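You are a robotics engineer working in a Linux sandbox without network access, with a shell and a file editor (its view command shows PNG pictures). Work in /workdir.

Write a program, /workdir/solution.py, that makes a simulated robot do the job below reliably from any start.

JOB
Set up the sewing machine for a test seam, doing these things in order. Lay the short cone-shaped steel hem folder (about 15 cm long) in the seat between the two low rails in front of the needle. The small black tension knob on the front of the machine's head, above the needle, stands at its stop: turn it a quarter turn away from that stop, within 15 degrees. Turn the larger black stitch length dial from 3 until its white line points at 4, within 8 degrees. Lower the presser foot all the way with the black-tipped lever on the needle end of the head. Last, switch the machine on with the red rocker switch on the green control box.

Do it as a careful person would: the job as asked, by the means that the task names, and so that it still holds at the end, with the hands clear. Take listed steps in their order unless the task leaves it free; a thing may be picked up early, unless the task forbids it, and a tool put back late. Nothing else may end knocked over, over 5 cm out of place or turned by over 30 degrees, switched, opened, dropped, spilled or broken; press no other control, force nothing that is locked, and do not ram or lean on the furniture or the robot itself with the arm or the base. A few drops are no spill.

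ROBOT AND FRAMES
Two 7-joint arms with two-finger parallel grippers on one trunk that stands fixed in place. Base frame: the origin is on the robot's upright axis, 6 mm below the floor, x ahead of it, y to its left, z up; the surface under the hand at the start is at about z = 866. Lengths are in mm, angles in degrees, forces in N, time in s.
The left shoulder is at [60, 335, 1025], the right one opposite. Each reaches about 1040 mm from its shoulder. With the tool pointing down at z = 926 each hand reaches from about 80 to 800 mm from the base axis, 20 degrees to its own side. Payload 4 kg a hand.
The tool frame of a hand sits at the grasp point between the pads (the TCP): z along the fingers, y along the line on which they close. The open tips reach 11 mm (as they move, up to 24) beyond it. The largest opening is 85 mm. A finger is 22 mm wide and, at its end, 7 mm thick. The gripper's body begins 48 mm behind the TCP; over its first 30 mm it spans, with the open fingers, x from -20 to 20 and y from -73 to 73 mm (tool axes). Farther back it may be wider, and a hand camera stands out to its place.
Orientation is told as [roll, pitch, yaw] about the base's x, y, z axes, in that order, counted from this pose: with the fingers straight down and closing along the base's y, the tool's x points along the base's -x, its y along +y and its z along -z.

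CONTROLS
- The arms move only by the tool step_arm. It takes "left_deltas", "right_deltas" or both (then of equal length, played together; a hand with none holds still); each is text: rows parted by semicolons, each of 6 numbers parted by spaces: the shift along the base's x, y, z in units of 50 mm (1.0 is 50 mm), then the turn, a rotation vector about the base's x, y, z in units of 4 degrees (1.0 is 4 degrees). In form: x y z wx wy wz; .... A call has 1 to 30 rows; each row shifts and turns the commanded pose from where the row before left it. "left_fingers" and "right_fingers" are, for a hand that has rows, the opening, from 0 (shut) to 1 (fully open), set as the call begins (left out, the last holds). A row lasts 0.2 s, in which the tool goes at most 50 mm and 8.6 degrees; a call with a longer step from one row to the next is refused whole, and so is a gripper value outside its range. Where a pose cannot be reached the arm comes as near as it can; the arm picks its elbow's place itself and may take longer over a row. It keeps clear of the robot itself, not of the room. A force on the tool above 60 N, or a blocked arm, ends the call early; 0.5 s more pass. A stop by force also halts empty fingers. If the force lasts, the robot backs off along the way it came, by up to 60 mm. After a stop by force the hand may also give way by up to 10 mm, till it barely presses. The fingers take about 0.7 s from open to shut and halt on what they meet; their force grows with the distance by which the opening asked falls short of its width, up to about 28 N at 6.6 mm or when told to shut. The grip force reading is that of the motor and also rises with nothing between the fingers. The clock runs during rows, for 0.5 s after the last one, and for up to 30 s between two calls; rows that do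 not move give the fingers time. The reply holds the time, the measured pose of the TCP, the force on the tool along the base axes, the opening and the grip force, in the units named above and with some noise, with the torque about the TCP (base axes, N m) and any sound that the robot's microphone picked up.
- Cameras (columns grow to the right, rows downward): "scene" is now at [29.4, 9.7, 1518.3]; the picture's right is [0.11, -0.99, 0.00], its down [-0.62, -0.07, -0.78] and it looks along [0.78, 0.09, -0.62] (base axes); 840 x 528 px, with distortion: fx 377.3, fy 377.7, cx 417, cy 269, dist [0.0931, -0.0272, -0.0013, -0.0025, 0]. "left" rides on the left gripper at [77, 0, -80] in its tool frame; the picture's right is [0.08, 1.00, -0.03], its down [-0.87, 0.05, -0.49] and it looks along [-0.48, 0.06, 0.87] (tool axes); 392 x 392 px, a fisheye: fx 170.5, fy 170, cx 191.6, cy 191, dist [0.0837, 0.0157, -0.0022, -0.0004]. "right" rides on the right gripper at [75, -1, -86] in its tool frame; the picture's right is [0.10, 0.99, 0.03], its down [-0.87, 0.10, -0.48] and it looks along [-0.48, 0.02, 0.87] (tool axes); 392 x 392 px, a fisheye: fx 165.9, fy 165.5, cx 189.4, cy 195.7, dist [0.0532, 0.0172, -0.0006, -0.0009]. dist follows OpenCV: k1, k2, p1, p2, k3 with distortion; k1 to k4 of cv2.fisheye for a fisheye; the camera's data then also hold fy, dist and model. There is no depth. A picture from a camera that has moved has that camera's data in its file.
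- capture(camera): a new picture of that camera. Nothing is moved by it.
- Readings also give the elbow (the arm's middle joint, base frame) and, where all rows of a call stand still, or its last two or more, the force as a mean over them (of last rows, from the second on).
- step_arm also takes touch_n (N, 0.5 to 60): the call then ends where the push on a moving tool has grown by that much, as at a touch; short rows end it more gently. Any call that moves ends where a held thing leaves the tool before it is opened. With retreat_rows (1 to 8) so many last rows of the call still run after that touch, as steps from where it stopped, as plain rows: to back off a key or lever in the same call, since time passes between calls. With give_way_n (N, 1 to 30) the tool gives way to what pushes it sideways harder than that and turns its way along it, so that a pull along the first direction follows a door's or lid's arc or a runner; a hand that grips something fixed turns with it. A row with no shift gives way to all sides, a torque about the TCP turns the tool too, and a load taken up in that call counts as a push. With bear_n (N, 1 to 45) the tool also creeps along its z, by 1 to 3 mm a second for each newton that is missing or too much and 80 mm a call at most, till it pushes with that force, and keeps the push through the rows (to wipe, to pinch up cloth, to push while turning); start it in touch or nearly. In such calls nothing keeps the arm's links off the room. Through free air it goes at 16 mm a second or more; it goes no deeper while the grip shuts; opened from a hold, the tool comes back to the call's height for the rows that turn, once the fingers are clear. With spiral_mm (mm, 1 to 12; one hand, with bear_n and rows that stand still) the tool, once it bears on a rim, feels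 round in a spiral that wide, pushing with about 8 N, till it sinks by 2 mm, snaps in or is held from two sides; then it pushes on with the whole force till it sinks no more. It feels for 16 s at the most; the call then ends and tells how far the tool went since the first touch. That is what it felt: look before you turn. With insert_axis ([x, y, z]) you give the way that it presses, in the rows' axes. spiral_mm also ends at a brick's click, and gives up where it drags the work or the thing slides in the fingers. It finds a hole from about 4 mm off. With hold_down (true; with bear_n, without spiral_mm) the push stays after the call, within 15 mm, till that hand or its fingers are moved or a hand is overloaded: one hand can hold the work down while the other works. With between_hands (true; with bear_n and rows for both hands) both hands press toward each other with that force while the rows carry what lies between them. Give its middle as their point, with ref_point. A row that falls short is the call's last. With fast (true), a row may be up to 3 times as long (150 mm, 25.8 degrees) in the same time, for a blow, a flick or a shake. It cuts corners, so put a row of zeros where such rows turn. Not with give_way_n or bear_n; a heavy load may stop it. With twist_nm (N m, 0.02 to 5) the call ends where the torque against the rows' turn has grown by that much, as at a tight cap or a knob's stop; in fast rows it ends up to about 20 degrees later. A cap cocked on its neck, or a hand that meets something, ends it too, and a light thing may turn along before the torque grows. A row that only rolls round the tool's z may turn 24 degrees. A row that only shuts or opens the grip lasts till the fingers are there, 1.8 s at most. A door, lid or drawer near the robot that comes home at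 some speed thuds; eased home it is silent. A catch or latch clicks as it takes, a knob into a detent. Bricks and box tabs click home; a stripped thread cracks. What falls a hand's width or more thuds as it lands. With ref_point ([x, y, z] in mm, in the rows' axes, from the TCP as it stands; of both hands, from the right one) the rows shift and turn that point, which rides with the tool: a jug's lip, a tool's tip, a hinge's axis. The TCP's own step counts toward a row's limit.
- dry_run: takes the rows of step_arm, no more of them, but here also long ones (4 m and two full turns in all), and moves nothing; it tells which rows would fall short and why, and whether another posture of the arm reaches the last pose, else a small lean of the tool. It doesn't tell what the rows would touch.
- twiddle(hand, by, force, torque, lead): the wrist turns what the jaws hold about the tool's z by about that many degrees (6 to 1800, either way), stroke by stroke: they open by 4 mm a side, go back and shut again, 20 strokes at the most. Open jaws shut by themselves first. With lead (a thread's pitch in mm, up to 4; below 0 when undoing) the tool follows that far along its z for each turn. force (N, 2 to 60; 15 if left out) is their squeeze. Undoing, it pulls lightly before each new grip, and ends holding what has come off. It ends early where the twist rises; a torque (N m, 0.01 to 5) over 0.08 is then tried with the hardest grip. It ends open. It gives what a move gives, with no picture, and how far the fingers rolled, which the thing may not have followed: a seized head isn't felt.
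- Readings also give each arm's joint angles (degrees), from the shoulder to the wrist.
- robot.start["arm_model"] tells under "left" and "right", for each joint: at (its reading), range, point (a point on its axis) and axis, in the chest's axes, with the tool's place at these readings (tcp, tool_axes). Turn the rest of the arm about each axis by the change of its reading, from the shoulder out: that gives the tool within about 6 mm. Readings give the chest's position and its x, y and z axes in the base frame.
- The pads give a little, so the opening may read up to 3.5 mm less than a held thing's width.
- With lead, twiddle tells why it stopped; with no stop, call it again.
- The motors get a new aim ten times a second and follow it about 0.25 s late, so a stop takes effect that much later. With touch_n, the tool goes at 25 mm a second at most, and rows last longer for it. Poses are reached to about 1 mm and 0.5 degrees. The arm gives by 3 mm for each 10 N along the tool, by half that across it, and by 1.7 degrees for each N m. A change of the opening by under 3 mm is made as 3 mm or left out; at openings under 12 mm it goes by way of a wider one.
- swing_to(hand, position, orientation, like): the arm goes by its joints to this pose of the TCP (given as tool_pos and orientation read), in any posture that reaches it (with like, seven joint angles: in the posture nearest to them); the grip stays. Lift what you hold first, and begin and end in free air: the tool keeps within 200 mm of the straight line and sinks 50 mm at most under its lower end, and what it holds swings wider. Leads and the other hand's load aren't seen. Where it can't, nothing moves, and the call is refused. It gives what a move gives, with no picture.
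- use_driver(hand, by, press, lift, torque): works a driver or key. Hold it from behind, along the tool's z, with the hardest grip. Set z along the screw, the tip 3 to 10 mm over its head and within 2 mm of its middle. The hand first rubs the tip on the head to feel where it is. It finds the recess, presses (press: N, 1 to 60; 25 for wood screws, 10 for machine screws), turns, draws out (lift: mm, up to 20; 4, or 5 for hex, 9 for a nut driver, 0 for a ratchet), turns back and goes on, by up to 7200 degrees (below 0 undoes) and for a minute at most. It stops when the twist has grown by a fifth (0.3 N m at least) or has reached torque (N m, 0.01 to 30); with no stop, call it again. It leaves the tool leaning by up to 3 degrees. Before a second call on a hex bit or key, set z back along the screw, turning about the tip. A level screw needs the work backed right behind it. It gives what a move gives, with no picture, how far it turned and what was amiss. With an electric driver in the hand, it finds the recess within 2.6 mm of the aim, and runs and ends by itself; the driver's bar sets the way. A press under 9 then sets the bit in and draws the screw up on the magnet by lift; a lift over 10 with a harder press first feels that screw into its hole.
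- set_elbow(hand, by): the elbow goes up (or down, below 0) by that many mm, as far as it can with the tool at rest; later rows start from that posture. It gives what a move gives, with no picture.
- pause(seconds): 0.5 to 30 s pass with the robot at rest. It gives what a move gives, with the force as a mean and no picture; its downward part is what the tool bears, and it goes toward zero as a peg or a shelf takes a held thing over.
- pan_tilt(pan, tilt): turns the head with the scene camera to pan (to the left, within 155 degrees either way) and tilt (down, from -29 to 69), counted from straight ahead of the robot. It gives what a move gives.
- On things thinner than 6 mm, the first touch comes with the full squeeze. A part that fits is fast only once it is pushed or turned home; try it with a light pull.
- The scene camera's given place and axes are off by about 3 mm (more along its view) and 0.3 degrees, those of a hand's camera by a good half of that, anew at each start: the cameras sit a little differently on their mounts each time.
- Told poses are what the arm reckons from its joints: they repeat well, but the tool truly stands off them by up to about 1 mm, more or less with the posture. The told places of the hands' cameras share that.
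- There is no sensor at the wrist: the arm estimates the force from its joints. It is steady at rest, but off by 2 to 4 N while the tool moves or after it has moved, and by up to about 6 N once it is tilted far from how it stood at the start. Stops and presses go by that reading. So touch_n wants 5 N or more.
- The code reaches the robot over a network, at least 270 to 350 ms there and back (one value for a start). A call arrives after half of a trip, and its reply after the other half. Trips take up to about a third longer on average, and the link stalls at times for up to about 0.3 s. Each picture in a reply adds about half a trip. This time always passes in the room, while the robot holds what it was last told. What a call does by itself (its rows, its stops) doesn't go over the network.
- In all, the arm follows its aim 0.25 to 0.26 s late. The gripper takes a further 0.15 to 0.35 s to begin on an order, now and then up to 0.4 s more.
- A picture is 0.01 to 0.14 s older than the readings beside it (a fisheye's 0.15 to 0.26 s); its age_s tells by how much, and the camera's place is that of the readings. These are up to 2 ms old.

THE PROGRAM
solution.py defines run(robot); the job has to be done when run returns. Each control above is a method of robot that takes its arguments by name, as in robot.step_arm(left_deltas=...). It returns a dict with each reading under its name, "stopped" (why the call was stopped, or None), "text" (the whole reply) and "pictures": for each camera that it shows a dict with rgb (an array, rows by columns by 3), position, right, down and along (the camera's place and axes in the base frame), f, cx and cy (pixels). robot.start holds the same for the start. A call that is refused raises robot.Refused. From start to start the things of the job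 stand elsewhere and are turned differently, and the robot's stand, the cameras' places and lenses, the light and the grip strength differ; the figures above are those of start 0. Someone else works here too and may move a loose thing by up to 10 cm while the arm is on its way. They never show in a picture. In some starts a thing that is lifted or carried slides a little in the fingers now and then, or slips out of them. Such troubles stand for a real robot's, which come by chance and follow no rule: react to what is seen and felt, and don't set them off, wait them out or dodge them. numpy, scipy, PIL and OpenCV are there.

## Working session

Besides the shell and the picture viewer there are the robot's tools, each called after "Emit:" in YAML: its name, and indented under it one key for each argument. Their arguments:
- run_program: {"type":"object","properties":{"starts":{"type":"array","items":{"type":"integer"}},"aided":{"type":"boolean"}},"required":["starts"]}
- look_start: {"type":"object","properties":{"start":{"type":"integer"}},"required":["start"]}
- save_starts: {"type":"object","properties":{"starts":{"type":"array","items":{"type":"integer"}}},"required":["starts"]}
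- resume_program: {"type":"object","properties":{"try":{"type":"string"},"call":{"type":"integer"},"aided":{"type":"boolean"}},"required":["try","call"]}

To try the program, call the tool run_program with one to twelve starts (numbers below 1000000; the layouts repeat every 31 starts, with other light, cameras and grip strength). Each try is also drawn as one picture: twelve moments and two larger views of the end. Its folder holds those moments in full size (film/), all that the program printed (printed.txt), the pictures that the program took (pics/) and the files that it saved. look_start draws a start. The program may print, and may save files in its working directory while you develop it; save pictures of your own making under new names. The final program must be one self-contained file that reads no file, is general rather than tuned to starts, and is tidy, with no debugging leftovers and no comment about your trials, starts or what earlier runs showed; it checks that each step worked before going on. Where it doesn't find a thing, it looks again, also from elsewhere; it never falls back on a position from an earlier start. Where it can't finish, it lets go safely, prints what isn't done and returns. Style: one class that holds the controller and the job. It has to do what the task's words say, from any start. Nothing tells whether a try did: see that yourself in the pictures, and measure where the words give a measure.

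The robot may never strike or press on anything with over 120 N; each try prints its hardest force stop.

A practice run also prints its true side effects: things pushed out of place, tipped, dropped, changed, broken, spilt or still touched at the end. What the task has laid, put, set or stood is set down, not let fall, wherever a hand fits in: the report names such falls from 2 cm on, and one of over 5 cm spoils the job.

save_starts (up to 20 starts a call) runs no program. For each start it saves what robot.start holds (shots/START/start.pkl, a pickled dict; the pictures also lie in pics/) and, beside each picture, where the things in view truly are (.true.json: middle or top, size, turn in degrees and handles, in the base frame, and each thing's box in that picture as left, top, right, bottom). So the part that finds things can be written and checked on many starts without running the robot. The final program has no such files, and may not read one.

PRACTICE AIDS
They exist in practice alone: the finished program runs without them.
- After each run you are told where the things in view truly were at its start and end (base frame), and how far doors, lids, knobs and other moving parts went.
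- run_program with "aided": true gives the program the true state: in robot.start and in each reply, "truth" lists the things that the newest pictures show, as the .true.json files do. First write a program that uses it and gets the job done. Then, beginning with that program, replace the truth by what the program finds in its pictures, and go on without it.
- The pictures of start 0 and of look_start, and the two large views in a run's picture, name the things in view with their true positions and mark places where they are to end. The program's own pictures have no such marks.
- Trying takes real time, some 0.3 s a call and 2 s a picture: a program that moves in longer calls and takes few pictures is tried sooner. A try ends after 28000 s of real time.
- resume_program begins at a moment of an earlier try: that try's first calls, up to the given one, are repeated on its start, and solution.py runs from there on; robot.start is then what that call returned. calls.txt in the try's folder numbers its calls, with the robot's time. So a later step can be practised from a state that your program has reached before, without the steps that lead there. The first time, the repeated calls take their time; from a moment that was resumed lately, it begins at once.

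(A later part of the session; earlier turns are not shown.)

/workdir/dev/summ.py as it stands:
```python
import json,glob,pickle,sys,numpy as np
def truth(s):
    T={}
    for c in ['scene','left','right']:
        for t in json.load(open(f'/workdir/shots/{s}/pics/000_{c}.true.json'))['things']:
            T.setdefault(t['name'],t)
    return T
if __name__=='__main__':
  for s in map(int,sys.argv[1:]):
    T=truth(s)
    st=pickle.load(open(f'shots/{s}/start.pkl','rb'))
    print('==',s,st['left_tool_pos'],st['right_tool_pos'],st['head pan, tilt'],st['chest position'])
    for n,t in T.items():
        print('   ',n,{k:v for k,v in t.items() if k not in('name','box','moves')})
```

```bash
cd /workdir && python3 -c "
import cv2,numpy as np
im=cv2.imread('shots/3/pics/000_scene.png')
cv2.imwrite('view/a.png',cv2.resize(im[50:260,330:680],None,fx=4,fy=4,interpolation=cv2.INTER_CUBIC))
"; cat > dev/tab2.py <<'E'
import sys,pickle,numpy as np,glob
sys.path.insert(0,'dev')
from summ import truth
from collections import defaultdict
np.set_printoptions(precision=2,suppress=True,linewidth=250)
D=[]
for s in range(31):
    T=truth(s); P={}
    for n,t in T.items():
        if n in('short hem folder','flat screwdriver','lid','oil bottle'):continue
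        for k in('centre','pivot','top'):
            if k in t:P[n+':'+k]=np.array(t[k])
        if 'handles' in t:P[n+':h']=np.array(t['handles'][0])
    D.append((P,T['short hem folder']['foot_top_z'][0]))
    if s in (4,7,10,13): print({n:t for n,t in T.items() if n in('presser foot','bobbin slide plate','control box cable')})
keys=[k for k in D[0][0] if all(k in P for P,z in D)]
def fit(M,P):
    A=np.array([M[k] for k in keys]);B=np.array([P[k] for k in keys])
    a=A-A.mean(0);b=B-B.mean(0)
    yaw=np.arctan2((a[:,0]*b[:,1]-a[:,1]*b[:,0]).sum(),(a[:,:2]*b[:,:2]).sum())
    R=np.array([[np.cos(yaw),-np.sin(yaw),0],[np.sin(yaw),np.cos(yaw),0],[0,0,1]])
    sc=((a@R.T)*b).sum()/(a*a).sum()
    return R,sc,B.mean(0)-sc*R@A.mean(0)
P=D[0][0];y=np.radians(6.9);R=np.array([[np.cos(y),-np.sin(y),0],[np.sin(y),np.cos(y),0],[0,0,1]])
M={k:R.T@(P[k]-[815,207,866]) for k in keys}
for it in range(3):
    acc=defaultdict(list);ys=[]
    for s,(P,z) in enumerate(D):
        R,sc,t=fit(M,P)
        for k in P: acc[k].append(R.T@(P[k]-t)/sc)
        acc['table'].append([0,0,(z-t[2])/sc])
        T=truth(s);ax=T['thread tension knob']['axis'];ys.append([np.degrees(np.arctan2(ax[1],ax[0])-np.arctan2(R[1,0],R[0,0])),T['folder seat']['yaw']+90-np.degrees(np.arctan2(R[1,0],R[0,0])),*(np.array(T['folder seat']['size'])/sc),*(np.array(T['short hem folder']['size'])/sc)])
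    M={k:np.mean(v,0) for k,v in acc.items()}
for k,v in acc.items(): print(k,np.mean(v,0),np.std(v,0),len(v))
print(np.mean(ys,0))
E
python3 dev/tab2.py
```

```text
{}
{}
{}
{}
folder seat:top [-45.1    7.64   1.26] [0.36 0.25 0.28] 31
thread tension knob:centre [ -7.72  -0.18 113.65] [0.26 0.26 0.25] 31
thread tension knob:pivot [ -0.32  -0.14 113.65] [0.26 0.29 0.25] 31
thread tension knob:h [-16.77  -0.14 113.65] [0.27 0.22 0.25] 31
stitch length dial:centre [ -17.89 -236.46  123.34] [0.24 0.29 0.25] 31
stitch length dial:pivot [  -9.81 -236.55  123.34] [0.25 0.26 0.25] 31
stitch length dial:h [ -20.68 -236.45  123.34] [0.27 0.25 0.25] 31
presser foot lever:centre [ 25.86  71.58 146.68] [0.21 0.25 0.32] 31
presser foot lever:pivot [ 68.    65.31 118.54] [0.24 0.22 0.23] 31
presser foot lever:h [  7.07  75.97 161.76] [0.34 0.27 0.5 ] 31
power switch:centre [ -45.42 -371.27   45.61] [0.25 0.16 0.32] 31
power switch:pivot [ -45.01 -371.28   43.17] [0.28 0.17 0.25] 31
reverse lever:centre [ -30.46 -221.16   65.65] [0.33 0.3  0.35] 14
reverse lever:pivot [ -19.64 -268.87   65.65] [0.31 0.3  0.35] 14
table [ 0.    0.   -0.36] [0.   0.   0.33] 31
bobbin winder lever:centre [  45.2  -200.78  238.19] [0.4  0.25 0.32] 10
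bobbin winder lever:pivot [  56.44 -192.52  235.52] [0.3  0.31 0.35] 10
bobbin winder lever:h [  30.37 -211.63  241.36] [0.19 0.24 0.42] 10
handwheel:centre [  48.83 -344.91  179.05] [0.32 0.41 0.27] 9
handwheel:pivot [  48.94 -341.85  179.05] [0.21 0.41 0.27] 9
handwheel:h [  48.68 -347.71  179.05] [0.3  0.34 0.27] 9
canvas test swatch:centre [-103.8   271.32    1.39] [0.35 0.33 0.31] 7
sew button:centre [ -45.02 -427.87   46.67] [0.22 0.36 0.39] 5
presser foot:centre [59.   19.29 47.78] [0.3  0.11 0.18] 2
bobbin slide plate:centre [48.69 74.45  0.7 ] [0. 0. 0.] 1
bobbin slide plate:h [ 48.41 103.16   3.76] [0. 0. 0.] 1
cut tape length:centre [-175.52 -605.24    0.35] [0.44 0.47 0.07] 2
control box cable:centre [  47.62 -342.57    4.49] [0. 0. 0.] 1
empty bobbin:centre [  32.48 -511.12    5.51] [0. 0. 0.] 1
[  0.06   0.04  81.15 119.19 144.74  48.83  18.47]
```

View /workdir/view/a.png

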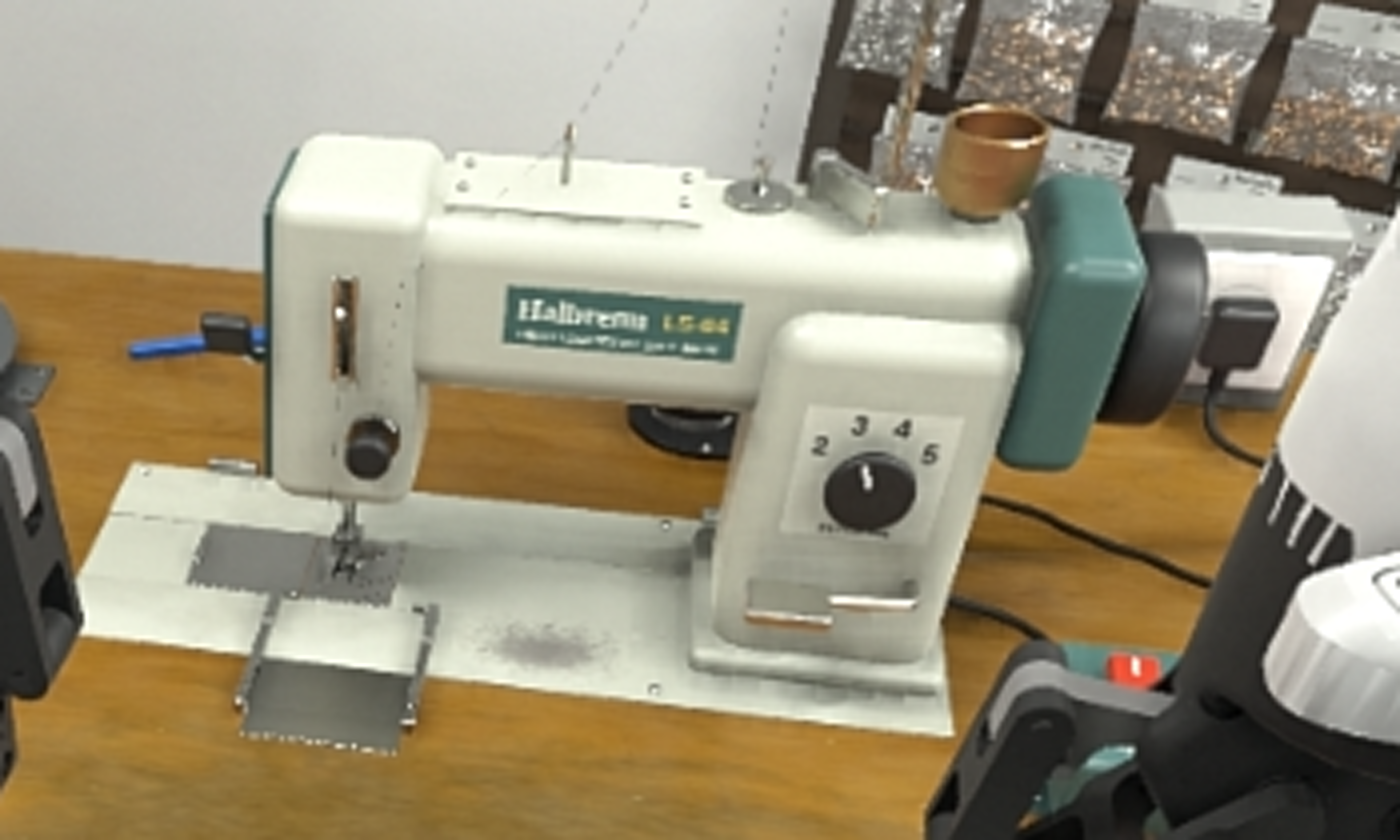

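```bash
cd /workdir && cat > dev/common.py <<'E'
import json,pickle,glob,numpy as np,cv2
from scipy.spatial.transform import Rotation as Rot
np.set_printoptions(precision=1,suppress=True,linewidth=220)
MODEL={('folder seat','top'):[-45.1,7.64,1.62],('thread tension knob','centre'):[-7.72,-0.18,114.0],('thread tension knob','pivot'):[-0.32,-0.14,114.0],
('stitch length dial','centre'):[-17.89,-236.46,123.7],('stitch length dial','pivot'):[-9.81,-236.55,123.7],('presser foot lever','pivot'):[68,65.31,118.9],
('power switch','pivot'):[-45.01,-371.28,43.53]}
def truth(s):
    T={}
    for c in ['scene','left','right']:
        for t in json.load(open(f'/workdir/shots/{s}/pics/000_{c}.true.json'))['things']:
            T.setdefault(t['name'],t)
    return T
def frame_from_truth(T):
    keys=[k for k in MODEL if k[0] in T]
    A=np.array([MODEL[k] for k in keys]);B=np.array([T[k[0]][k[1]] for k in keys])
    a=A-A.mean(0);b=B-B.mean(0)
    yaw=np.arctan2((a[:,0]*b[:,1]-a[:,1]*b[:,0]).sum(),(a[:,:2]*b[:,:2]).sum())
    R=Rot.from_euler('z',yaw).as_matrix()
    sc=((a@R.T)*b).sum()/(a*a).sum()
    return np.r_[B.mean(0)-sc*R@A.mean(0),np.degrees(yaw),sc]
def start(s): return pickle.load(open(f'/workdir/shots/{s}/start.pkl','rb'))
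E
cat > dev/t.py <<'E'
from common import *
for s in range(40):
    T=truth(s);F=frame_from_truth(T);st=start(s)
    R=Rot.from_euler('z',F[3],degrees=True).as_matrix()
    print(s,'rob',(R.T@-F[:3]/F[4]).round(),'%.1f %.3f'%(F[3],F[4]),'z-860s %.1f'%(F[2]-860*F[4]),np.round(st['left_tool_pos']),np.round(st['right_tool_pos']),st['left_orientation'][2],st['right_orientation'][2],st['head pan, tilt'],[T[n]['now'] for n in('thread tension knob','stitch length dial','presser foot lever','power switch')],st['pictures']['left']['f'],st['pictures']['scene']['rgb'].shape[:2],st['pictures']['left']['rgb'].shape[0])
E
cd dev && python3 t.py
```

```text
0 rob [-834. -107. -865.] 6.9 1.000 z-860s 5.1 [ 388.  246. 1138.] [ 438. -140. 1138.] -0.1 0.0 [6.5, 38.5] [0.0, 40.0, 59.3, -12.0] 170.5 (528, 840) 392
1 rob [-924.  -21. -859.] -48.2 1.057 z-860s -1.1 [ 458.  -33. 1189.] [ 292. -354. 1246.] 0.1 0.2 [-52.8, 36.9] [0.0, 40.0, 58.9, -12.0] 171.7 (528, 840) 392
2 rob [-777.  -75. -853.] 2.3 1.064 z-860s -7.4 [ 346.  148. 1190.] [ 341. -159. 1190.] 0.1 0.1 [-10.8, 34.7] [0.0, 40.0, 58.8, -12.0] 158.2 (528, 840) 392
3 rob [-800. -123. -856.] 2.8 1.057 z-860s -4.5 [ 310.  214. 1240.] [ 354. -128. 1186.] 0.0 0.0 [14.2, 42.2] [0.0, 40.0, 58.9, -12.0] 153.6 (528, 840) 392
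4 rob [-732. -205. -868.] -0.4 0.993 z-860s 8.4 [ 389.  245. 1161.] [ 373.  -48. 1183.] 0.0 -0.1 [12.6, 35.2] [0.0, 40.0, 59.3, -12.0] 175.5 (528, 840) 392
5 rob [-765. -163. -861.] -2.1 1.004 z-860s 0.9 [ 413.  201. 1137.] [ 353. -129. 1177.] 0.0 0.0 [0.7, 47.1] [0.0, 40.0, 59.2, -12.0] 176.0 (528, 840) 392
6 rob [-751.  -69. -869.] 5.6 0.980 z-860s 8.9 [ 413.  202. 1121.] [ 353. -132. 1153.] 0.1 0.0 [14.6, 44.2] [0.0, 40.0, 58.7, -12.0] 163.4 (528, 840) 392
7 rob [-807. -321. -863.] -6.2 0.995 z-860s 2.6 [ 417.  348. 1159.] [ 375.  -34. 1180.] 0.0 0.0 [-7.1, 44.2] [0.0, 40.0, 60.0, -12.0] 172.6 (528, 840) 392
8 rob [-786. -156. -860.] -4.7 1.000 z-860s -0.4 [ 352.  133. 1156.] [ 418. -193. 1132.] 0.0 -0.1 [-0.9, 50.1] [0.0, 40.0, 59.3, -12.0] 172.6 (528, 840) 392
9 rob [-829. -179. -866.] 5.3 1.001 z-860s 6.1 [ 423.  342. 1168.] [ 369.  -72. 1139.] 0.1 0.1 [21.2, 34.3] [0.0, 40.0, 59.2, -12.0] 172.5 (528, 840) 392
10 rob [-746. -204. -854.] -3.0 0.990 z-860s -6.4 [ 412.  204. 1155.] [ 366.  -86. 1169.] 0.0 0.0 [-7.2, 54.2] [0.0, 40.0, 59.3, -12.0] 159.9 (528, 840) 392
11 rob [-826.  -93. -849.] 6.4 0.979 z-860s -10.9 [ 335.  172. 1195.] [ 366.  -83. 1182.] 0.0 0.1 [6.5, 32.3] [0.0, 40.0, 59.4, -12.0] 164.4 (528, 840) 392
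12 rob [-729. -209. -863.] 6.1 1.070 z-860s 3.2 [ 321.  329. 1246.] [ 376.  -14. 1246.] 0.0 0.0 [9.7, 30.6] [0.0, 40.0, 58.7, -12.0] 171.8 (528, 840) 392
13 rob [-640.  208. -869.] 0.3 0.995 z-860s 8.9 [ 376.    9. 1245.] [ 330. -320. 1184.] -0.1 -0.1 [-19.9, 43.9] [0.0, 40.0, 60.0, -12.0] 173.9 (528, 840) 392
14 rob [-816. -209. -867.] -5.0 0.970 z-860s 6.7 [ 393.  239. 1132.] [ 349. -140. 1176.] 0.0 0.0 [10.5, 38.2] [0.0, 40.0, 59.4, -12.0] 169.8 (528, 840) 392
15 rob [-804.  -20. -863.] -6.6 0.992 z-860s 2.7 [ 372.   55. 1205.] [ 372. -271. 1170.] 0.1 0.0 [-12.1, 47.3] [0.0, 40.0, 59.3, -12.0] 170.2 (528, 840) 392
16 rob [-719. -115. -869.] -4.1 1.067 z-860s 9.6 [ 354.  128. 1210.] [ 350. -138. 1210.] 0.1 0.0 [-16.0, 52.4] [0.0, 40.0, 60.0, -12.0] 159.0 (528, 840) 392
17 rob [-677. -254. -869.] -2.5 0.983 z-860s 9.0 [ 369.  274. 1169.] [ 373.  -49. 1206.] 0.0 0.0 [4.6, 49.5] [0.0, 40.0, 59.3, -12.0] 156.3 (528, 840) 392
18 rob [-861. -179. -853.] -5.7 0.998 z-860s -6.8 [ 415.  198. 1145.] [ 355. -124. 1196.] 0.0 0.1 [-4.7, 38.6] [0.0, 40.0, 59.3, -12.0] 173.7 (528, 840) 392
19 rob [-634.  -19. -863.] -1.1 1.047 z-860s 2.9 [ 368.   80. 1212.] [ 326. -188. 1213.] 0.0 0.0 [-6.0, 46.8] [0.0, 40.0, 59.0, -12.0] 173.8 (528, 840) 392
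20 rob [-871.  -30. -850.] -4.3 1.006 z-860s -9.8 [ 366.   87. 1211.] [ 332. -176. 1185.] 0.1 0.0 [-21.4, 50.6] [0.0, 40.0, 59.2, -12.0] 173.4 (528, 840) 392
21 rob [-806. -132. -856.] 3.9 1.001 z-860s -4.2 [ 397.  232. 1156.] [ 372.  -54. 1182.] 0.1 0.0 [11.6, 41.8] [0.0, 40.0, 60.0, -12.0] 164.1 (528, 840) 392
22 rob [-944.   -1. -864.] 4.9 1.005 z-860s 4.1 [ 343.  154. 1192.] [ 347. -146. 1176.] 0.1 0.0 [-17.1, 45.6] [0.0, 40.0, 59.2, -12.0] 161.4 (528, 840) 392
23 rob [-759. -112. -868.] 4.1 1.043 z-860s 8.3 [ 340.  164. 1227.] [ 358. -115. 1183.] 0.2 0.0 [2.8, 34.4] [0.0, 40.0, 59.0, -12.0] 162.1 (528, 840) 392
24 rob [-657.  -88. -858.] 3.7 0.981 z-860s -1.7 [ 343.  154. 1165.] [ 430. -164. 1111.] 0.0 0.0 [2.5, 42.2] [0.0, 40.0, 58.7, -12.0] 173.9 (528, 840) 392
25 rob [-870.  -59. -856.] 6.2 1.050 z-860s -4.4 [ 346.  147. 1209.] [ 358. -115. 1178.] 0.0 0.0 [-1.6, 39.6] [0.0, 40.0, 58.9, -12.0] 167.8 (528, 840) 392
26 rob [-867. -314. -864.] -1.2 0.995 z-860s 4.4 [ 275.  256. 1247.] [ 376.  -10. 1164.] -0.1 0.0 [11.9, 36.8] [0.0, 40.0, 58.6, -12.0] 165.3 (528, 840) 392
27 rob [-749.    8. -852.] 2.7 1.062 z-860s -8.2 [ 354.  127. 1188.] [ 390. -243. 1188.] 0.0 0.0 [1.0, 44.7] [0.0, 40.0, 60.0, -12.0] 159.1 (528, 840) 392
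28 rob [-815. -202. -862.] -41.3 1.055 z-860s 2.2 [ 370.  -67. 1190.] [ 361. -406. 1190.] 0.0 0.0 [-36.9, 44.5] [0.0, 40.0, 58.9, -12.0] 173.0 (528, 840) 392
29 rob [-951.   14. -850.] 2.7 0.988 z-860s -9.8 [ 352.  132. 1168.] [ 321. -196. 1227.] -0.1 0.1 [-0.6, 48.5] [0.0, 40.0, 59.3, -12.0] 165.1 (528, 840) 392
30 rob [-641.  -87. -859.] 3.3 1.071 z-860s -0.5 [ 316.  204. 1242.] [ 362. -101. 1235.] 0.0 0.0 [-13.7, 54.5] [0.0, 40.0, 58.7, -12.0] 158.6 (528, 840) 392
31 rob [-834. -107. -865.] 6.9 1.000 z-860s 5.1 [ 364.  281. 1187.] [ 372.  -56. 1138.] 0.0 0.0 [-1.3, 49.0] [0.0, 40.0, 59.3, -12.0] 153.5 (528, 840) 392
32 rob [-924.  -21. -859.] -48.2 1.057 z-860s -1.1 [ 369.  -73. 1189.] [ 368. -474. 1189.] 0.1 0.0 [-59.8, 34.0] [0.0, 40.0, 58.9, -12.0] 176.5 (528, 840) 392
33 rob [-777.  -75. -853.] 2.3 1.064 z-860s -7.4 [ 342.  157. 1190.] [ 348. -142. 1190.] 0.1 0.0 [9.4, 39.6] [0.0, 40.0, 58.8, -12.0] 159.1 (528, 840) 392
34 rob [-800. -123. -856.] 2.8 1.057 z-860s -4.5 [ 337.  168. 1185.] [ 362. -103. 1185.] 0.0 0.0 [9.1, 40.0] [0.0, 40.0, 58.9, -12.0] 170.9 (528, 840) 392
35 rob [-732. -205. -868.] -0.4 0.993 z-860s 8.4 [ 313.  209. 1219.] [ 370.  -69. 1180.] 0.0 0.0 [6.8, 38.0] [0.0, 40.0, 59.3, -12.0] 180.8 (528, 840) 392
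36 rob [-765. -163. -861.] -2.1 1.004 z-860s 0.9 [ 421.  186. 1157.] [ 363.  -96. 1137.] 0.0 0.0 [-8.4, 53.8] [0.0, 40.0, 59.2, -12.0] 153.8 (528, 840) 392
37 rob [-751.  -69. -869.] 5.6 0.980 z-860s 8.9 [ 340.  161. 1187.] [ 361. -103. 1146.] 0.0 0.0 [-2.9, 50.8] [0.0, 40.0, 58.7, -12.0] 159.5 (528, 840) 392
38 rob [-807. -321. -863.] -6.2 0.995 z-860s 2.6 [ 370.  273. 1161.] [ 374.  -39. 1131.] 0.2 0.0 [7.0, 35.1] [0.0, 40.0, 60.0, -12.0] 172.5 (528, 840) 392
39 rob [-786. -156. -860.] -4.7 1.000 z-860s -0.4 [ 412.  201. 1164.] [ 352. -133. 1161.] -0.1 -0.2 [-13.6, 50.4] [0.0, 40.0, 59.3, -12.0] 175.7 (528, 840) 392
```

```bash
cd /workdir && cat > dev/xbase.py <<'E'
import pickle
import numpy as np, cv2
from scipy.spatial.transform import Rotation as Rot
np.set_printoptions(precision=1,suppress=True,linewidth=200)
DOWN=np.diag([-1.,1.,-1.])
MODEL={('folder seat','top'):[-45.1,7.64,1.62],('thread tension knob','centre'):[-7.72,-0.18,114.0],('thread tension knob','pivot'):[-0.32,-0.14,114.0],
('stitch length dial','centre'):[-17.89,-236.46,123.7],('stitch length dial','pivot'):[-9.81,-236.55,123.7],('presser foot lever','pivot'):[68,65.31,118.9],
('power switch','pivot'):[-45.01,-371.28,43.53]}
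def rot(ax,deg):
    ax=np.array(ax,float); return Rot.from_rotvec(ax/np.linalg.norm(ax)*np.radians(deg)).as_matrix()
def unit(v): v=np.array(v,float); return v/np.linalg.norm(v)
def aim(pitch,yaw=0,roll=0):
    # pitch below horizontal, camera on top at roll 0
    return rot([0,0,1],yaw)@rot([0,1,0],pitch)@np.array([[0,0,1.],[0,-1,0],[1,0,0]])@rot([0,0,1],roll)
class X:
    def __init__(s,robot):
        s.r=robot; s.now=robot.start; s.shots=[]; s.T={}
        s.up(robot.start)
        T=s.T
        keys=[k for k in MODEL if k[0] in T]
        A=np.array([MODEL[k] for k in keys]);B=np.array([T[k[0]][k[1]] for k in keys])
        a=A-A.mean(0);b=B-B.mean(0)
        yaw=np.arctan2((a[:,0]*b[:,1]-a[:,1]*b[:,0]).sum(),(a[:,:2]*b[:,:2]).sum())
        s.R=Rot.from_euler('z',yaw).as_matrix(); s.yaw=np.degrees(yaw)
        s.sc=((a@s.R.T)*b).sum()/(a*a).sum(); s.o=B.mean(0)-s.sc*s.R@A.mean(0)
        print('frame',s.o,s.yaw,s.sc)
    def W(s,p): return s.o+s.sc*s.R@np.array(p,float)
    def M(s,p): return s.R.T@(np.array(p,float)-s.o)/s.sc
    def up(s,r):
        if 'left_tool_pos' in r: s.now=r
        t=r.get('truth')
        if t:
            for th in (t['things'] if isinstance(t,dict) else t): s.T[th['name']]=th
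        return r
    def pose(s,h):
        return np.array(s.now[h+'_tool_pos']),Rot.from_euler('xyz',s.now[h+'_orientation'],degrees=True).as_matrix()@DOWN
    def rows(s,h,poses,**kw):
        p,R=s.pose(h); rows=[]
        for q,Q in poses:
            rows.append(np.r_[(q-p)/50,Rot.from_matrix(Q@R.T).as_rotvec(degrees=True)/4]); p,R=q,Q
        for i in range(0,len(rows),30):
            r=s.up(s.r.step_arm(**{h+'_deltas':';'.join(' '.join('%.4f'%v for v in w) for w in rows[i:i+30])},**kw))
            if r['stopped']: print('STOP',r['stopped']); break
        return r
    def move(s,h,q,Q=None,step=40,turn=8,fingers=None,**kw):
        p,R=s.pose(h); Q=R if Q is None else Q
        w=Rot.from_matrix(Q@R.T).as_rotvec()
        n=int(max(1,np.ceil(np.linalg.norm(q-p)/step),np.ceil(np.degrees(np.linalg.norm(w))/turn)))
        if fingers is not None: kw[h+'_fingers']=fingers
        r=s.rows(h,[(p+(q-p)*i/n,Rot.from_rotvec(w*i/n).as_matrix()@R) for i in range(1,n+1)],**kw)
        p,R=s.pose(h)
        print('t%.1f'%s.now['time'],h,'at',s.M(p),'err',s.R.T@(p-q),'%.1f'%np.degrees(Rot.from_matrix(Q@R.T).magnitude()),'F',s.R.T@s.now[h+'_ft_force'],'w',s.now[h+'_grip_width'],'q',np.round(s.now[h+'_joint angles']))
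        return r
    def snap(s,c,tag):
        r=s.up(s.r.capture(camera=c))
        s.shots.append(dict(tag=tag,cam=c,pic=r['pictures'][c],now={k:v for k,v in s.now.items() if k not in('pictures','text')},T=dict(s.T),F=np.r_[s.o,s.yaw,s.sc]))
        pickle.dump(s.shots,open('shots.pkl','wb'))
        return r
E
cat > dev/x1.py <<'E'
def run(robot):
    x=X(robot)
    r=x.move('left',np.array([250,500,1200.]),rot([0,0,1],60)@DOWN)
    print(r['text'],r.keys(),r['pictures'].keys())
    x.move('right',np.array([300,-500,1200.]),rot([0,0,1],60)@DOWN)
    r=x.snap('scene','clear')
    print(r['text'],r.keys())
    print(robot.dry_run(left_deltas='0 0 0 0 0 10;30 0 0 0 0 0'))
    h='left'
    f=np.array(x.T['short hem folder']['centre'])
    x.move(h,f+[0,0,200],x.R@aim(90,0,0)@rot([0,0,1],20))
    x.snap(h,'fold200')
    x.move(h,f+[-30,0,70],x.R@aim(90,0,0))
    x.snap(h,'fold70')
    x.move(h,f+[0,0,70],x.R@aim(90,-90,0))
    x.snap(h,'fold70b')
    x.move(h,x.W([-200,0,200]),x.R@aim(45))
    x.snap(h,'m45')
    x.move(h,x.W([-110,8,60]),x.R@aim(45))
    x.snap(h,'seat')
    x.snap('scene','seat')
    x.move(h,x.W([-130,0,150]),x.R@aim(0))
    x.snap(h,'front')
    x.move(h,x.W([-50,0,114]),x.R@aim(0))
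    x.snap(h,'knob')
    x.snap('scene','knob')
    x.move(h,x.W([-50,90,150]),x.R@aim(10))
    x.snap(h,'lever')
    x.move(h,x.W([-10,150,130]),x.R@aim(20,-45))
    x.snap(h,'lever2')
    x.move(h,x.W([-200,250,300]),x.R@aim(60))
    h='right'
    x.move(h,x.W([-300,-400,330]),x.R@aim(90)@rot([0,0,1],20))
    x.move(h,x.W([-150,-236,200]),x.R@aim(20))
    x.snap(h,'dialfar')
    x.move(h,x.W([-60,-236.5,123.7]),x.R@aim(0))
    x.snap(h,'dial')
    x.move(h,x.W([-150,-236,250]),x.R@aim(40))
    x.move(h,x.W([-90,-371,200]),x.R@aim(60))
    x.move(h,x.W([-90,-371,100]),x.R@aim(60))
    x.snap(h,'switch')
    x.move(h,x.W([-90,-371,100]),x.R@aim(60),fingers=0)
    robot.pause(seconds=1)
    x.snap(h,'switchshut')
    x.snap('scene','switch')
E
cat dev/xbase.py dev/x1.py > solution.py
```

```text
(no output)
```

Emit:
run_program:
  starts: [0]
  aided: true

```text
start 0: the program ran to its end; ended at 52 s after 38 calls; force stops 0; side effects: none; picture: runs/003_start0/film.png
truly, at the start (base frame, mm): short hem folder middle [482.0, 105.0, 875.0], turned -9.0 degrees; folder seat top [769.0, 209.0, 867.0], turned -83.0 degrees; thread tension knob middle [807.0, 206.0, 980.0], turned to 0.0 degrees (shut 0.0, open 180.0); stitch length dial middle [826.0, -30.0, 989.0], turned to 40.0 degrees (shut 0.0, open 120.0); presser foot lever middle [832.0, 281.0, 1013.0], turned to 59.3 degrees (shut 0.0, open 60.0); power switch middle [814.0, -167.0, 912.0], turned to -12.0 degrees (shut -12.0, open 12.0); flat screwdriver middle [577.0, -130.0, 881.0], turned -121.0 degrees; lid middle [678.0, -268.0, 991.0], turned 53.0 degrees; oil bottle middle [678.0, -268.0, 931.0], turned 53.0 degrees; reverse lever middle [812.0, -16.0, 932.0], turned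 to -0.0 degrees (shut 0.0, open 22.0)
truly, at the end (base frame, mm): short hem folder middle [482.0, 105.0, 875.0], turned -9.0 degrees; folder seat top [769.0, 209.0, 867.0], turned -83.0 degrees; thread tension knob middle [807.0, 206.0, 980.0], turned to 0.0 degrees (shut 0.0, open 180.0); stitch length dial middle [826.0, -30.0, 989.0], turned to 40.0 degrees (shut 0.0, open 120.0); presser foot lever middle [832.0, 281.0, 1013.0], turned to 59.3 degrees (shut 0.0, open 60.0); power switch middle [814.0, -167.0, 912.0], turned to -12.0 degrees (shut -12.0, open 12.0); canvas test swatch middle [680.0, 464.0, 867.0], its own corners [[577.0, 485.0, 866.0], [588.0, 419.0, 866.0], [781.0, 447.0, 867.0], [770.0, 513.0, 866.0]], 100% lying open; thread take-up lever middle [816.0, 224.0, 1042.0], turned to 0.0 degrees (shut 0.0, open 56.0); lid middle [678.0, -268.0, 991.0], turned 53.0 degrees; steel parts dish middle [652.0, 600.0, 886.0], turned -58.0 degrees; oil bottle middle [678.0, -268.0, 931.0], turned 53.0 degrees; flat screwdriver middle [577.0, -130.0, 881.0], turned -121.0 degrees; bobbin slide plate middle [854.0, 287.0, 867.0], slid to 0.0 (shut 0.0, open 80.0); presser foot middle [871.0, 233.0, 914.0], slid to 11.5 (shut 0.0, open 14.0); cut tape length middle [713.0, -416.0, 866.0], its own corners [[729.0, -286.0, 866.0], [667.0, -293.0, 866.0], [698.0, -545.0, 866.0], [759.0, -538.0, 866.0]], 100% lying open
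truly, parts that move: thread tension knob turns from 0 (shut) to 180 (open) degrees: 0 at the start, 0 to 0 on the way, 0 at the end; stitch length dial turns from 0 (shut) to 120 (open) degrees: 40 at the start, 40 to 40 on the way, 40 at the end; presser foot lever turns from 0 (shut) to 60 (open) degrees: 59.3 at the start, 59.3 to 59.3 on the way, 59.3 at the end; power switch turns from -12 (shut) to 12 (open) degrees: -12 at the start, -12 to -12 on the way, -12 at the end; reverse lever turns from 0 (shut) to 22 (open) degrees: -0 at the start, -0 to -0 on the way, -0 at the end; bobbin winder lever turns from 36 (shut) to -14 (open) degrees: 36 at the start, 36 to 36 on the way, 36 at the end; presser foot slides from 0 (shut) to 14 (open) mm: 11.5 at the start, 11.5 to 11.5 on the way, 11.5 at the end; bobbin slide plate slides from 0 (shut) to 80 (open) mm: 0 at the start, 0 to 0 on the way, 0 at the end
: [25.0, 25.0, 16.0], 'yaw': 53.0, 'tilt': 0, 'foot_top_z': [983.0, 999.0]}, {'name': 'oil bottle', 'centre': [678.0, -268.0, 931.0], 'size': [45.0, 45.0, 130.0], 'yaw': 53.0, 'tilt': 0, 'foot_top_z': [866.0, 996.0]}], 'pictures': {}}
t11.8 left at [-343.5  -62.   209.7] err [-0.7 -0.9  0.3] 0.3 F [-0.3  0.1  1.1] w 85.2 q [ 25.  23.  -5.  72.   2.  85. -17.]
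t14.0 left at [-372.5  -56.2   80.5] err [0.1 1.3 1. ] 0.5 F [-0.6  0.3  0.8] w 85.2 q [ 28.  24.  -2.  94.   1.  61. -37.]
t18.8 left at [-343.4  -60.6   78.9] err [-0.6  0.5 -0.6] 0.2 F [-0.4  0.   0.6] w 85.2 q [ 13.  30. -23.  89.  12.  64.  44.]
t22.7 left at [-199.4    0.7  199.8] err [ 0.6  0.7 -0.2] 0.2 F [-0.6 -1.5 -0.7] w 85.2 q [ 52.  15.  31. 104.  32.  26. -55.]
t25.1 left at [-109.8    7.5   59.2] err [ 0.2 -0.5 -0.8] 0.3 F [-0.2 -0.2 -0.5] w 85.2 q [ 40.  37.  30. 102.  28.   4. -56.]
t28.4 left at [-130.3    0.2  150.3] err [-0.3  0.2  0.3] 0.2 F [-0.2 -2.7 -2.4] w 85.2 q [ 74.  74.  75. 124. -18. -45. -59.]
t30.5 left at [-49.8   1.2 113.4] err [ 0.2  1.2 -0.6] 0.2 F [-1.  -1.5 -3. ] w 85.2 q [ 64.  80.  72. 111. -21. -42. -60.]
t33.0 left at [-49.9  89.  150.4] err [ 0.1 -1.   0.4] 0.2 F [-1.5 -2.4 -1.3] w 85.2 q [ 54.  61.  72. 117.   7. -47. -61.]
t35.6 left at [-10.  150.6 129.6] err [-0.   0.6 -0.4] 0.2 F [ 0.2 -1.8 -1. ] w 85.2 q [ 10.  62.  64.  87.  55. -94. -66.]
t38.6 left at [-200.3  250.2  300.5] err [-0.3  0.2  0.5] 0.4 F [ 1.1  0.8 -0.5] w 85.2 q [  41.   42.  112.   84.  115.  -90. -130.]
t40.4 right at [-539.4 -532.1  314. ] err [-239.5 -132.2  -16. ] 124.8 F [-0.5  0.2 -1.1] w 85.2 q [ -67.   42. -125.   84.   38.  117.  176.]
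t41.4 right at [-525.5 -519.8  308.7] err [-375.7 -283.9  108.7] 146.0 F [-0.8 -1.9 -1.1] w 85.2 q [ -61.   42. -125.   85.   42.  118.  175.]
t43.2 right at [-494.3 -498.7  293.6] err [-434.5 -262.3  170. ] 139.7 F [-1.3 -1.8 -1.9] w 85.2 q [ -51.   42. -122.   88.   49.  118.  176.]
t44.8 right at [-491.6 -495.6  292.8] err [-341.7 -259.7   42.8] 132.3 F [-0.3 -1.8 -2. ] w 85.2 q [ -51.   42. -122.   88.   50.  117.  176.]
t45.8 right at [-489.4 -494.4  291. ] err [-399.6 -123.4   91. ] 130.9 F [-1.1 -1.8 -0.7] w 85.2 q [ -50.   43. -122.   89.   50.  117.  176.]
t46.8 right at [-487.  -492.9  288.9] err [-397.2 -121.9  189. ] 130.2 F [-0.9 -1.3 -1. ] w 85.2 q [ -49.   43. -122.   89.   50.  117.  176.]
t49.3 right at [-484.6 -490.9  286.3] err [-394.8 -120.   186.4] 129.3 F [-1.5 -0.3 -1. ] w 0.0 q [ -48.   44. -122.   90.   51.  118.  175.]
```

```bash
cd /workdir && ls runs/003_start0 runs/003_start0/pics | head -80 | tr '\n' ' '; cut -c1-900 runs/003_start0/printed.txt | head -48; cut -c1-150 runs/003_start0/calls.txt | head -8
```

```text
runs/003_start0: calls.txt film film.png pics printed.txt shots.pkl solution.py  runs/003_start0/pics: 000_left.json 000_left.png 000_right.json 000_right.png 000_scene.json 000_scene.png 004_scene.json 004_scene.png 007_left.json 007_left.png 010_left.json 010_left.png 012_left.json 012_left.png 015_left.json 015_left.png 018_left.json 018_left.png 019_scene.json 019_scene.png 021_left.json 021_left.png 023_left.json 023_left.png 024_scene.json 024_scene.png 026_left.json 026_left.png 028_left.json 028_left.png 033_right.json 033_right.png 035_right.json 035_right.png 040_right.json 040_right.png 044_right.json 044_right.png 045_scene.json 045_scene.png frame [815.  207.  865.5] 6.9289763412676955 1.0004003309375997
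t3.0 left at [-525.4  359.3  334.9] err [-0.   0.5  0.5] 0.2 F [ 0.3 -0.9  0.6] w 85.2 q [-22.  -8.  16.  85.   2. 102. 159.]
time: 3.0
left_tool_pos: [249.9, 500.5, 1200.5]
left_orientation: [-0.2, 0.0, 59.9]
left_ft_force: [0.4, -0.9, 0.6]
left_wrist_torque: [0.21, -0.06, 0.05]
left_grip_width: 85.2
left_gripper_force: 0.1
left_joint angles: [-22.0, -7.9, 16.4, 85.1, 2.1, 102.5, 158.8]
left_elbow: [6.0, 313.9, 1442.1]
right_tool_pos: [437.9, -140.3, 1138.5]
right_orientation: [0.1, -0.1, 0.0]
right_ft_force: [-0.1, 0.3, -1.0]
right_wrist_torque: [-0.04, -0.07, -0.04]
right_grip_width: 85.2
right_gripper_force: 0.0
right_joint angles: [3.5, 17.9, -34.1, 71.2, 10.0, 93.6, 144.4]
right_elbow: [186.0, -328.9, 1426.0]
left joints allow a turn about the tool's z of: [20.0, -340.0]
chest position: [0.0, 0.0, 1024.8]
chest axes: [[1.0, 0.0, 0.0], [0.0, 1.0, 0.0], [0.0, 0.0, 1.0]]
head pan, tilt: [6.5, 38.5] dict_keys(['stopped', 'text', 'time', 'left_tool_pos', 'left_orientation', 'left_ft_force', 'left_wrist_torque', 'left_grip_width', 'left_gripper_force', 'left_joint angles', 'left_elbow', 'right_tool_pos', 'right_orientation', 'right_ft_force', 'right_wrist_torque', 'right_grip_width', 'right_gripper_force', 'right_joint angles', 'right_elbow', "left joints allow a turn about the tool's z of", 'chest position', 'chest axes', 'head pan, tilt', 'truth', 'pictures']) dict_keys([])
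t6.9 right at [-540.9 -533.1  314.8] err [ 55.4 106.4 -19.6] 18.9 F [-3.1 -0.4 -2.2] w 85.2 q [ -67.   42. -125.   84.   38.  117.  175.]
taken dict_keys(['stopped', 'text', 'taken', 'truth', 'pictures'])
{'stopped': None, 'text': 'left hand would fall short: row 2 (row 2: joint 6 at its end (1 is at the shoulder); short by 1187.0 mm and 0.0 degrees; no clear posture reaches the last pose from here)', 'left hand would fall short': 'row 2 (row 2: joint 6 at its end (1 is at the shoulder); short by 1187.0 mm and 0.0 degrees; no clear posture reaches the last pose from here)', 'truth': [{'name': 'short hem folder', 'centre': [482.0, 105.0, 875.0], 'size': [145.0, 49.0, 19.0], 'yaw': -9.0, 'tilt': 0, 'foot_top_z': [866.0, 884.0]}, {'name': 'folder seat', 'top': [769.0, 209.0, 867.0], 'size': [81.0, 119.0], 'yaw': -83.0}, {'name': 'thread tension knob', 'centre': [807.0, 206.0, 980.0], 'handles': [[798.0, 205.0, 980.0]], 'moves': 'turns', 'axis': [0.99, 0.12, 0.0], 'pivot': [815.0, 207.0, 980.0], 'now': 0.0, 'shut_open': [0.0, 180.0]}, {'name': 'stitch length dial', 'centre': [826.0, -30.0, 98
t11.8 left at [-343.5  -62.   209.7] err [-0.7 -0.9  0.3] 0.3 F [-0.3  0.1  1.1] w 85.2 q [ 25.  23.  -5.  72.   2.  85. -17.]
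t14.0 left at [-372.5  -56.2   80.5] err [0.1 1.3 1. ] 0.5 F [-0.6  0.3  0.8] w 85.2 q [ 28.  24.  -2.  94.   1.  61. -37.]
t18.8 left at [-343.4  -60.6   78.9] err [-0.6  0.5 -0.6] 0.2 F [-0.4  0.   0.6] w 85.2 q [ 13.  30. -23.  89.  12.  64.  44.]
t22.7 left at [-199.4    0.7  199.8] err [ 0.6  0.7 -0.2] 0.2 F [-0.6 -1.5 -0.7] w 85.2 q [ 52.  15.  31. 104.  32.  26. -55.]
t25.1 left at [-109.8    7.5   59.2] err [ 0.2 -0.5 -0.8] 0.3 F [-0.2 -0.2 -0.5] w 85.2 q [ 40.  37.  30. 102.  28.   4. -56.]
t28.4 left at [-130.3    0.2  150.3] err [-0.3  0.2  0.3] 0.2 F [-0.2 -2.7 -2.4] w 85.2 q [ 74.  74.  75. 124. -18. -45. -59.]
t30.5 left at [-49.8   1.2 113.4] err [ 0.2  1.2 -0.6] 0.2 F [-1.  -1.5 -3. ] w 85.2 q [ 64.  80.  72. 111. -21. -42. -60.]
t33.0 left at [-49.9  89.  150.4] err [ 0.1 -1.   0.4] 0.2 F [-1.5 -2.4 -1.3] w 85.2 q [ 54.  61.  72. 117.   7. -47. -61.]
t35.6 left at [-10.  150.6 129.6] err [-0.   0.6 -0.4] 0.2 F [ 0.2 -1.8 -1. ] w 85.2 q [ 10.  62.  64.  87.  55. -94. -66.]
t38.6 left at [-200.3  250.2  300.5] err [-0.3  0.2  0.5] 0.4 F [ 1.1  0.8 -0.5] w 85.2 q [  41.   42.  112.   84.  115.  -90. -130.]
t40.4 right at [-539.4 -532.1  314. ] err [-239.5 -132.2  -16. ] 124.8 F [-0.5  0.2 -1.1] w 85.2 q [ -67.   42. -125.   84.   38.  117.  176.]
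t41.4 right at [-525.5 -519.8  308.7] err [-375.7 -283.9  108.7] 146.0 F [-0.8 -1.9 -1.1] w 85.2 q [ -61.   42. -125.   85.   42.  118.  175.]
t43.2 right at [-494.3 -498.7  293.6] err [-434.5 -262.3  170. ] 139.7 F [-1.3 -1.8 -1.9] w 85.2 q [ -51.   42. -122.   88.   49.  118.  176.]
t44.8 right at [-491.6 -495.6  292.8] err [-341.7 -259.7   42.8] 132.3 F [-0.3 -1.8 -2. ] w 85.2 q [ -51.   42. -122.   88.   50.  117.  176.]
t45.8 right at [-489.4 -494.4  291. ] err [-399.6 -123.4   91. ] 130.9 F [-1.1 -1.8 -0.7] w 85.2 q [ -50.   43. -122.   89.   50.  117.  176.]
t46.8 right at [-487.  -492.9  288.9] err [-397.2 -121.9  189. ] 130.2 F [-0.9 -1.3 -1. ] w 85.2 q [ -49.   43. -122.   89.   50.  117.  176.]
t49.3 right at [-484.6 -490.9  286.3] err [-394.8 -120.   186.4] 129.3 F [-1.5 -0.3 -1. ] w 0.0 q [ -48.   44. -122.   90.   51.  118.  175.]
1 3.0 s step_arm
2 6.9 s step_arm
3 7.2 s capture
4 7.8 s dry_run
5 11.8 s step_arm
6 12.2 s capture
7 14.0 s step_arm
8 14.4 s capture
```

```bash
cd /workdir && cat > dev/mont.py <<'E'
import sys,pickle,cv2,numpy as np
def mont(ims,cols,out='/workdir/view/a.png'):
    h=max(i.shape[0] for i in ims);w=max(i.shape[1] for i in ims)
    ims=[cv2.copyMakeBorder(i,0,h-i.shape[0],0,w-i.shape[1],cv2.BORDER_CONSTANT) for i in ims]
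    while len(ims)%cols: ims.append(ims[0]*0)
    cv2.imwrite(out,np.vstack([np.hstack(ims[i:i+cols]) for i in range(0,len(ims),cols)])[:,:,::-1])
def lab(im,t):
    im=np.ascontiguousarray(im);cv2.putText(im,t,(3,14),0,0.5,(0,0,0),3);cv2.putText(im,t,(3,14),0,0.5,(255,255,0),1);return im
if __name__=='__main__':
    S=pickle.load(open(sys.argv[1]+'/shots.pkl','rb'));z=float(sys.argv[2]);cols=int(sys.argv[3]);want=sys.argv[4:]
    ims=[lab(cv2.resize(s['pic']['rgb'],None,fx=z,fy=z,interpolation=cv2.INTER_CUBIC),s['tag']) for w in want for s in S if (s['cam'][0]+':'+s['tag'])==w]
    mont(ims,cols)
E
python3 dev/mont.py runs/003_start0 1.7 3 l:fold70 l:m45 l:seat l:front l:knob l:lever2
```

```text
(no output)
```

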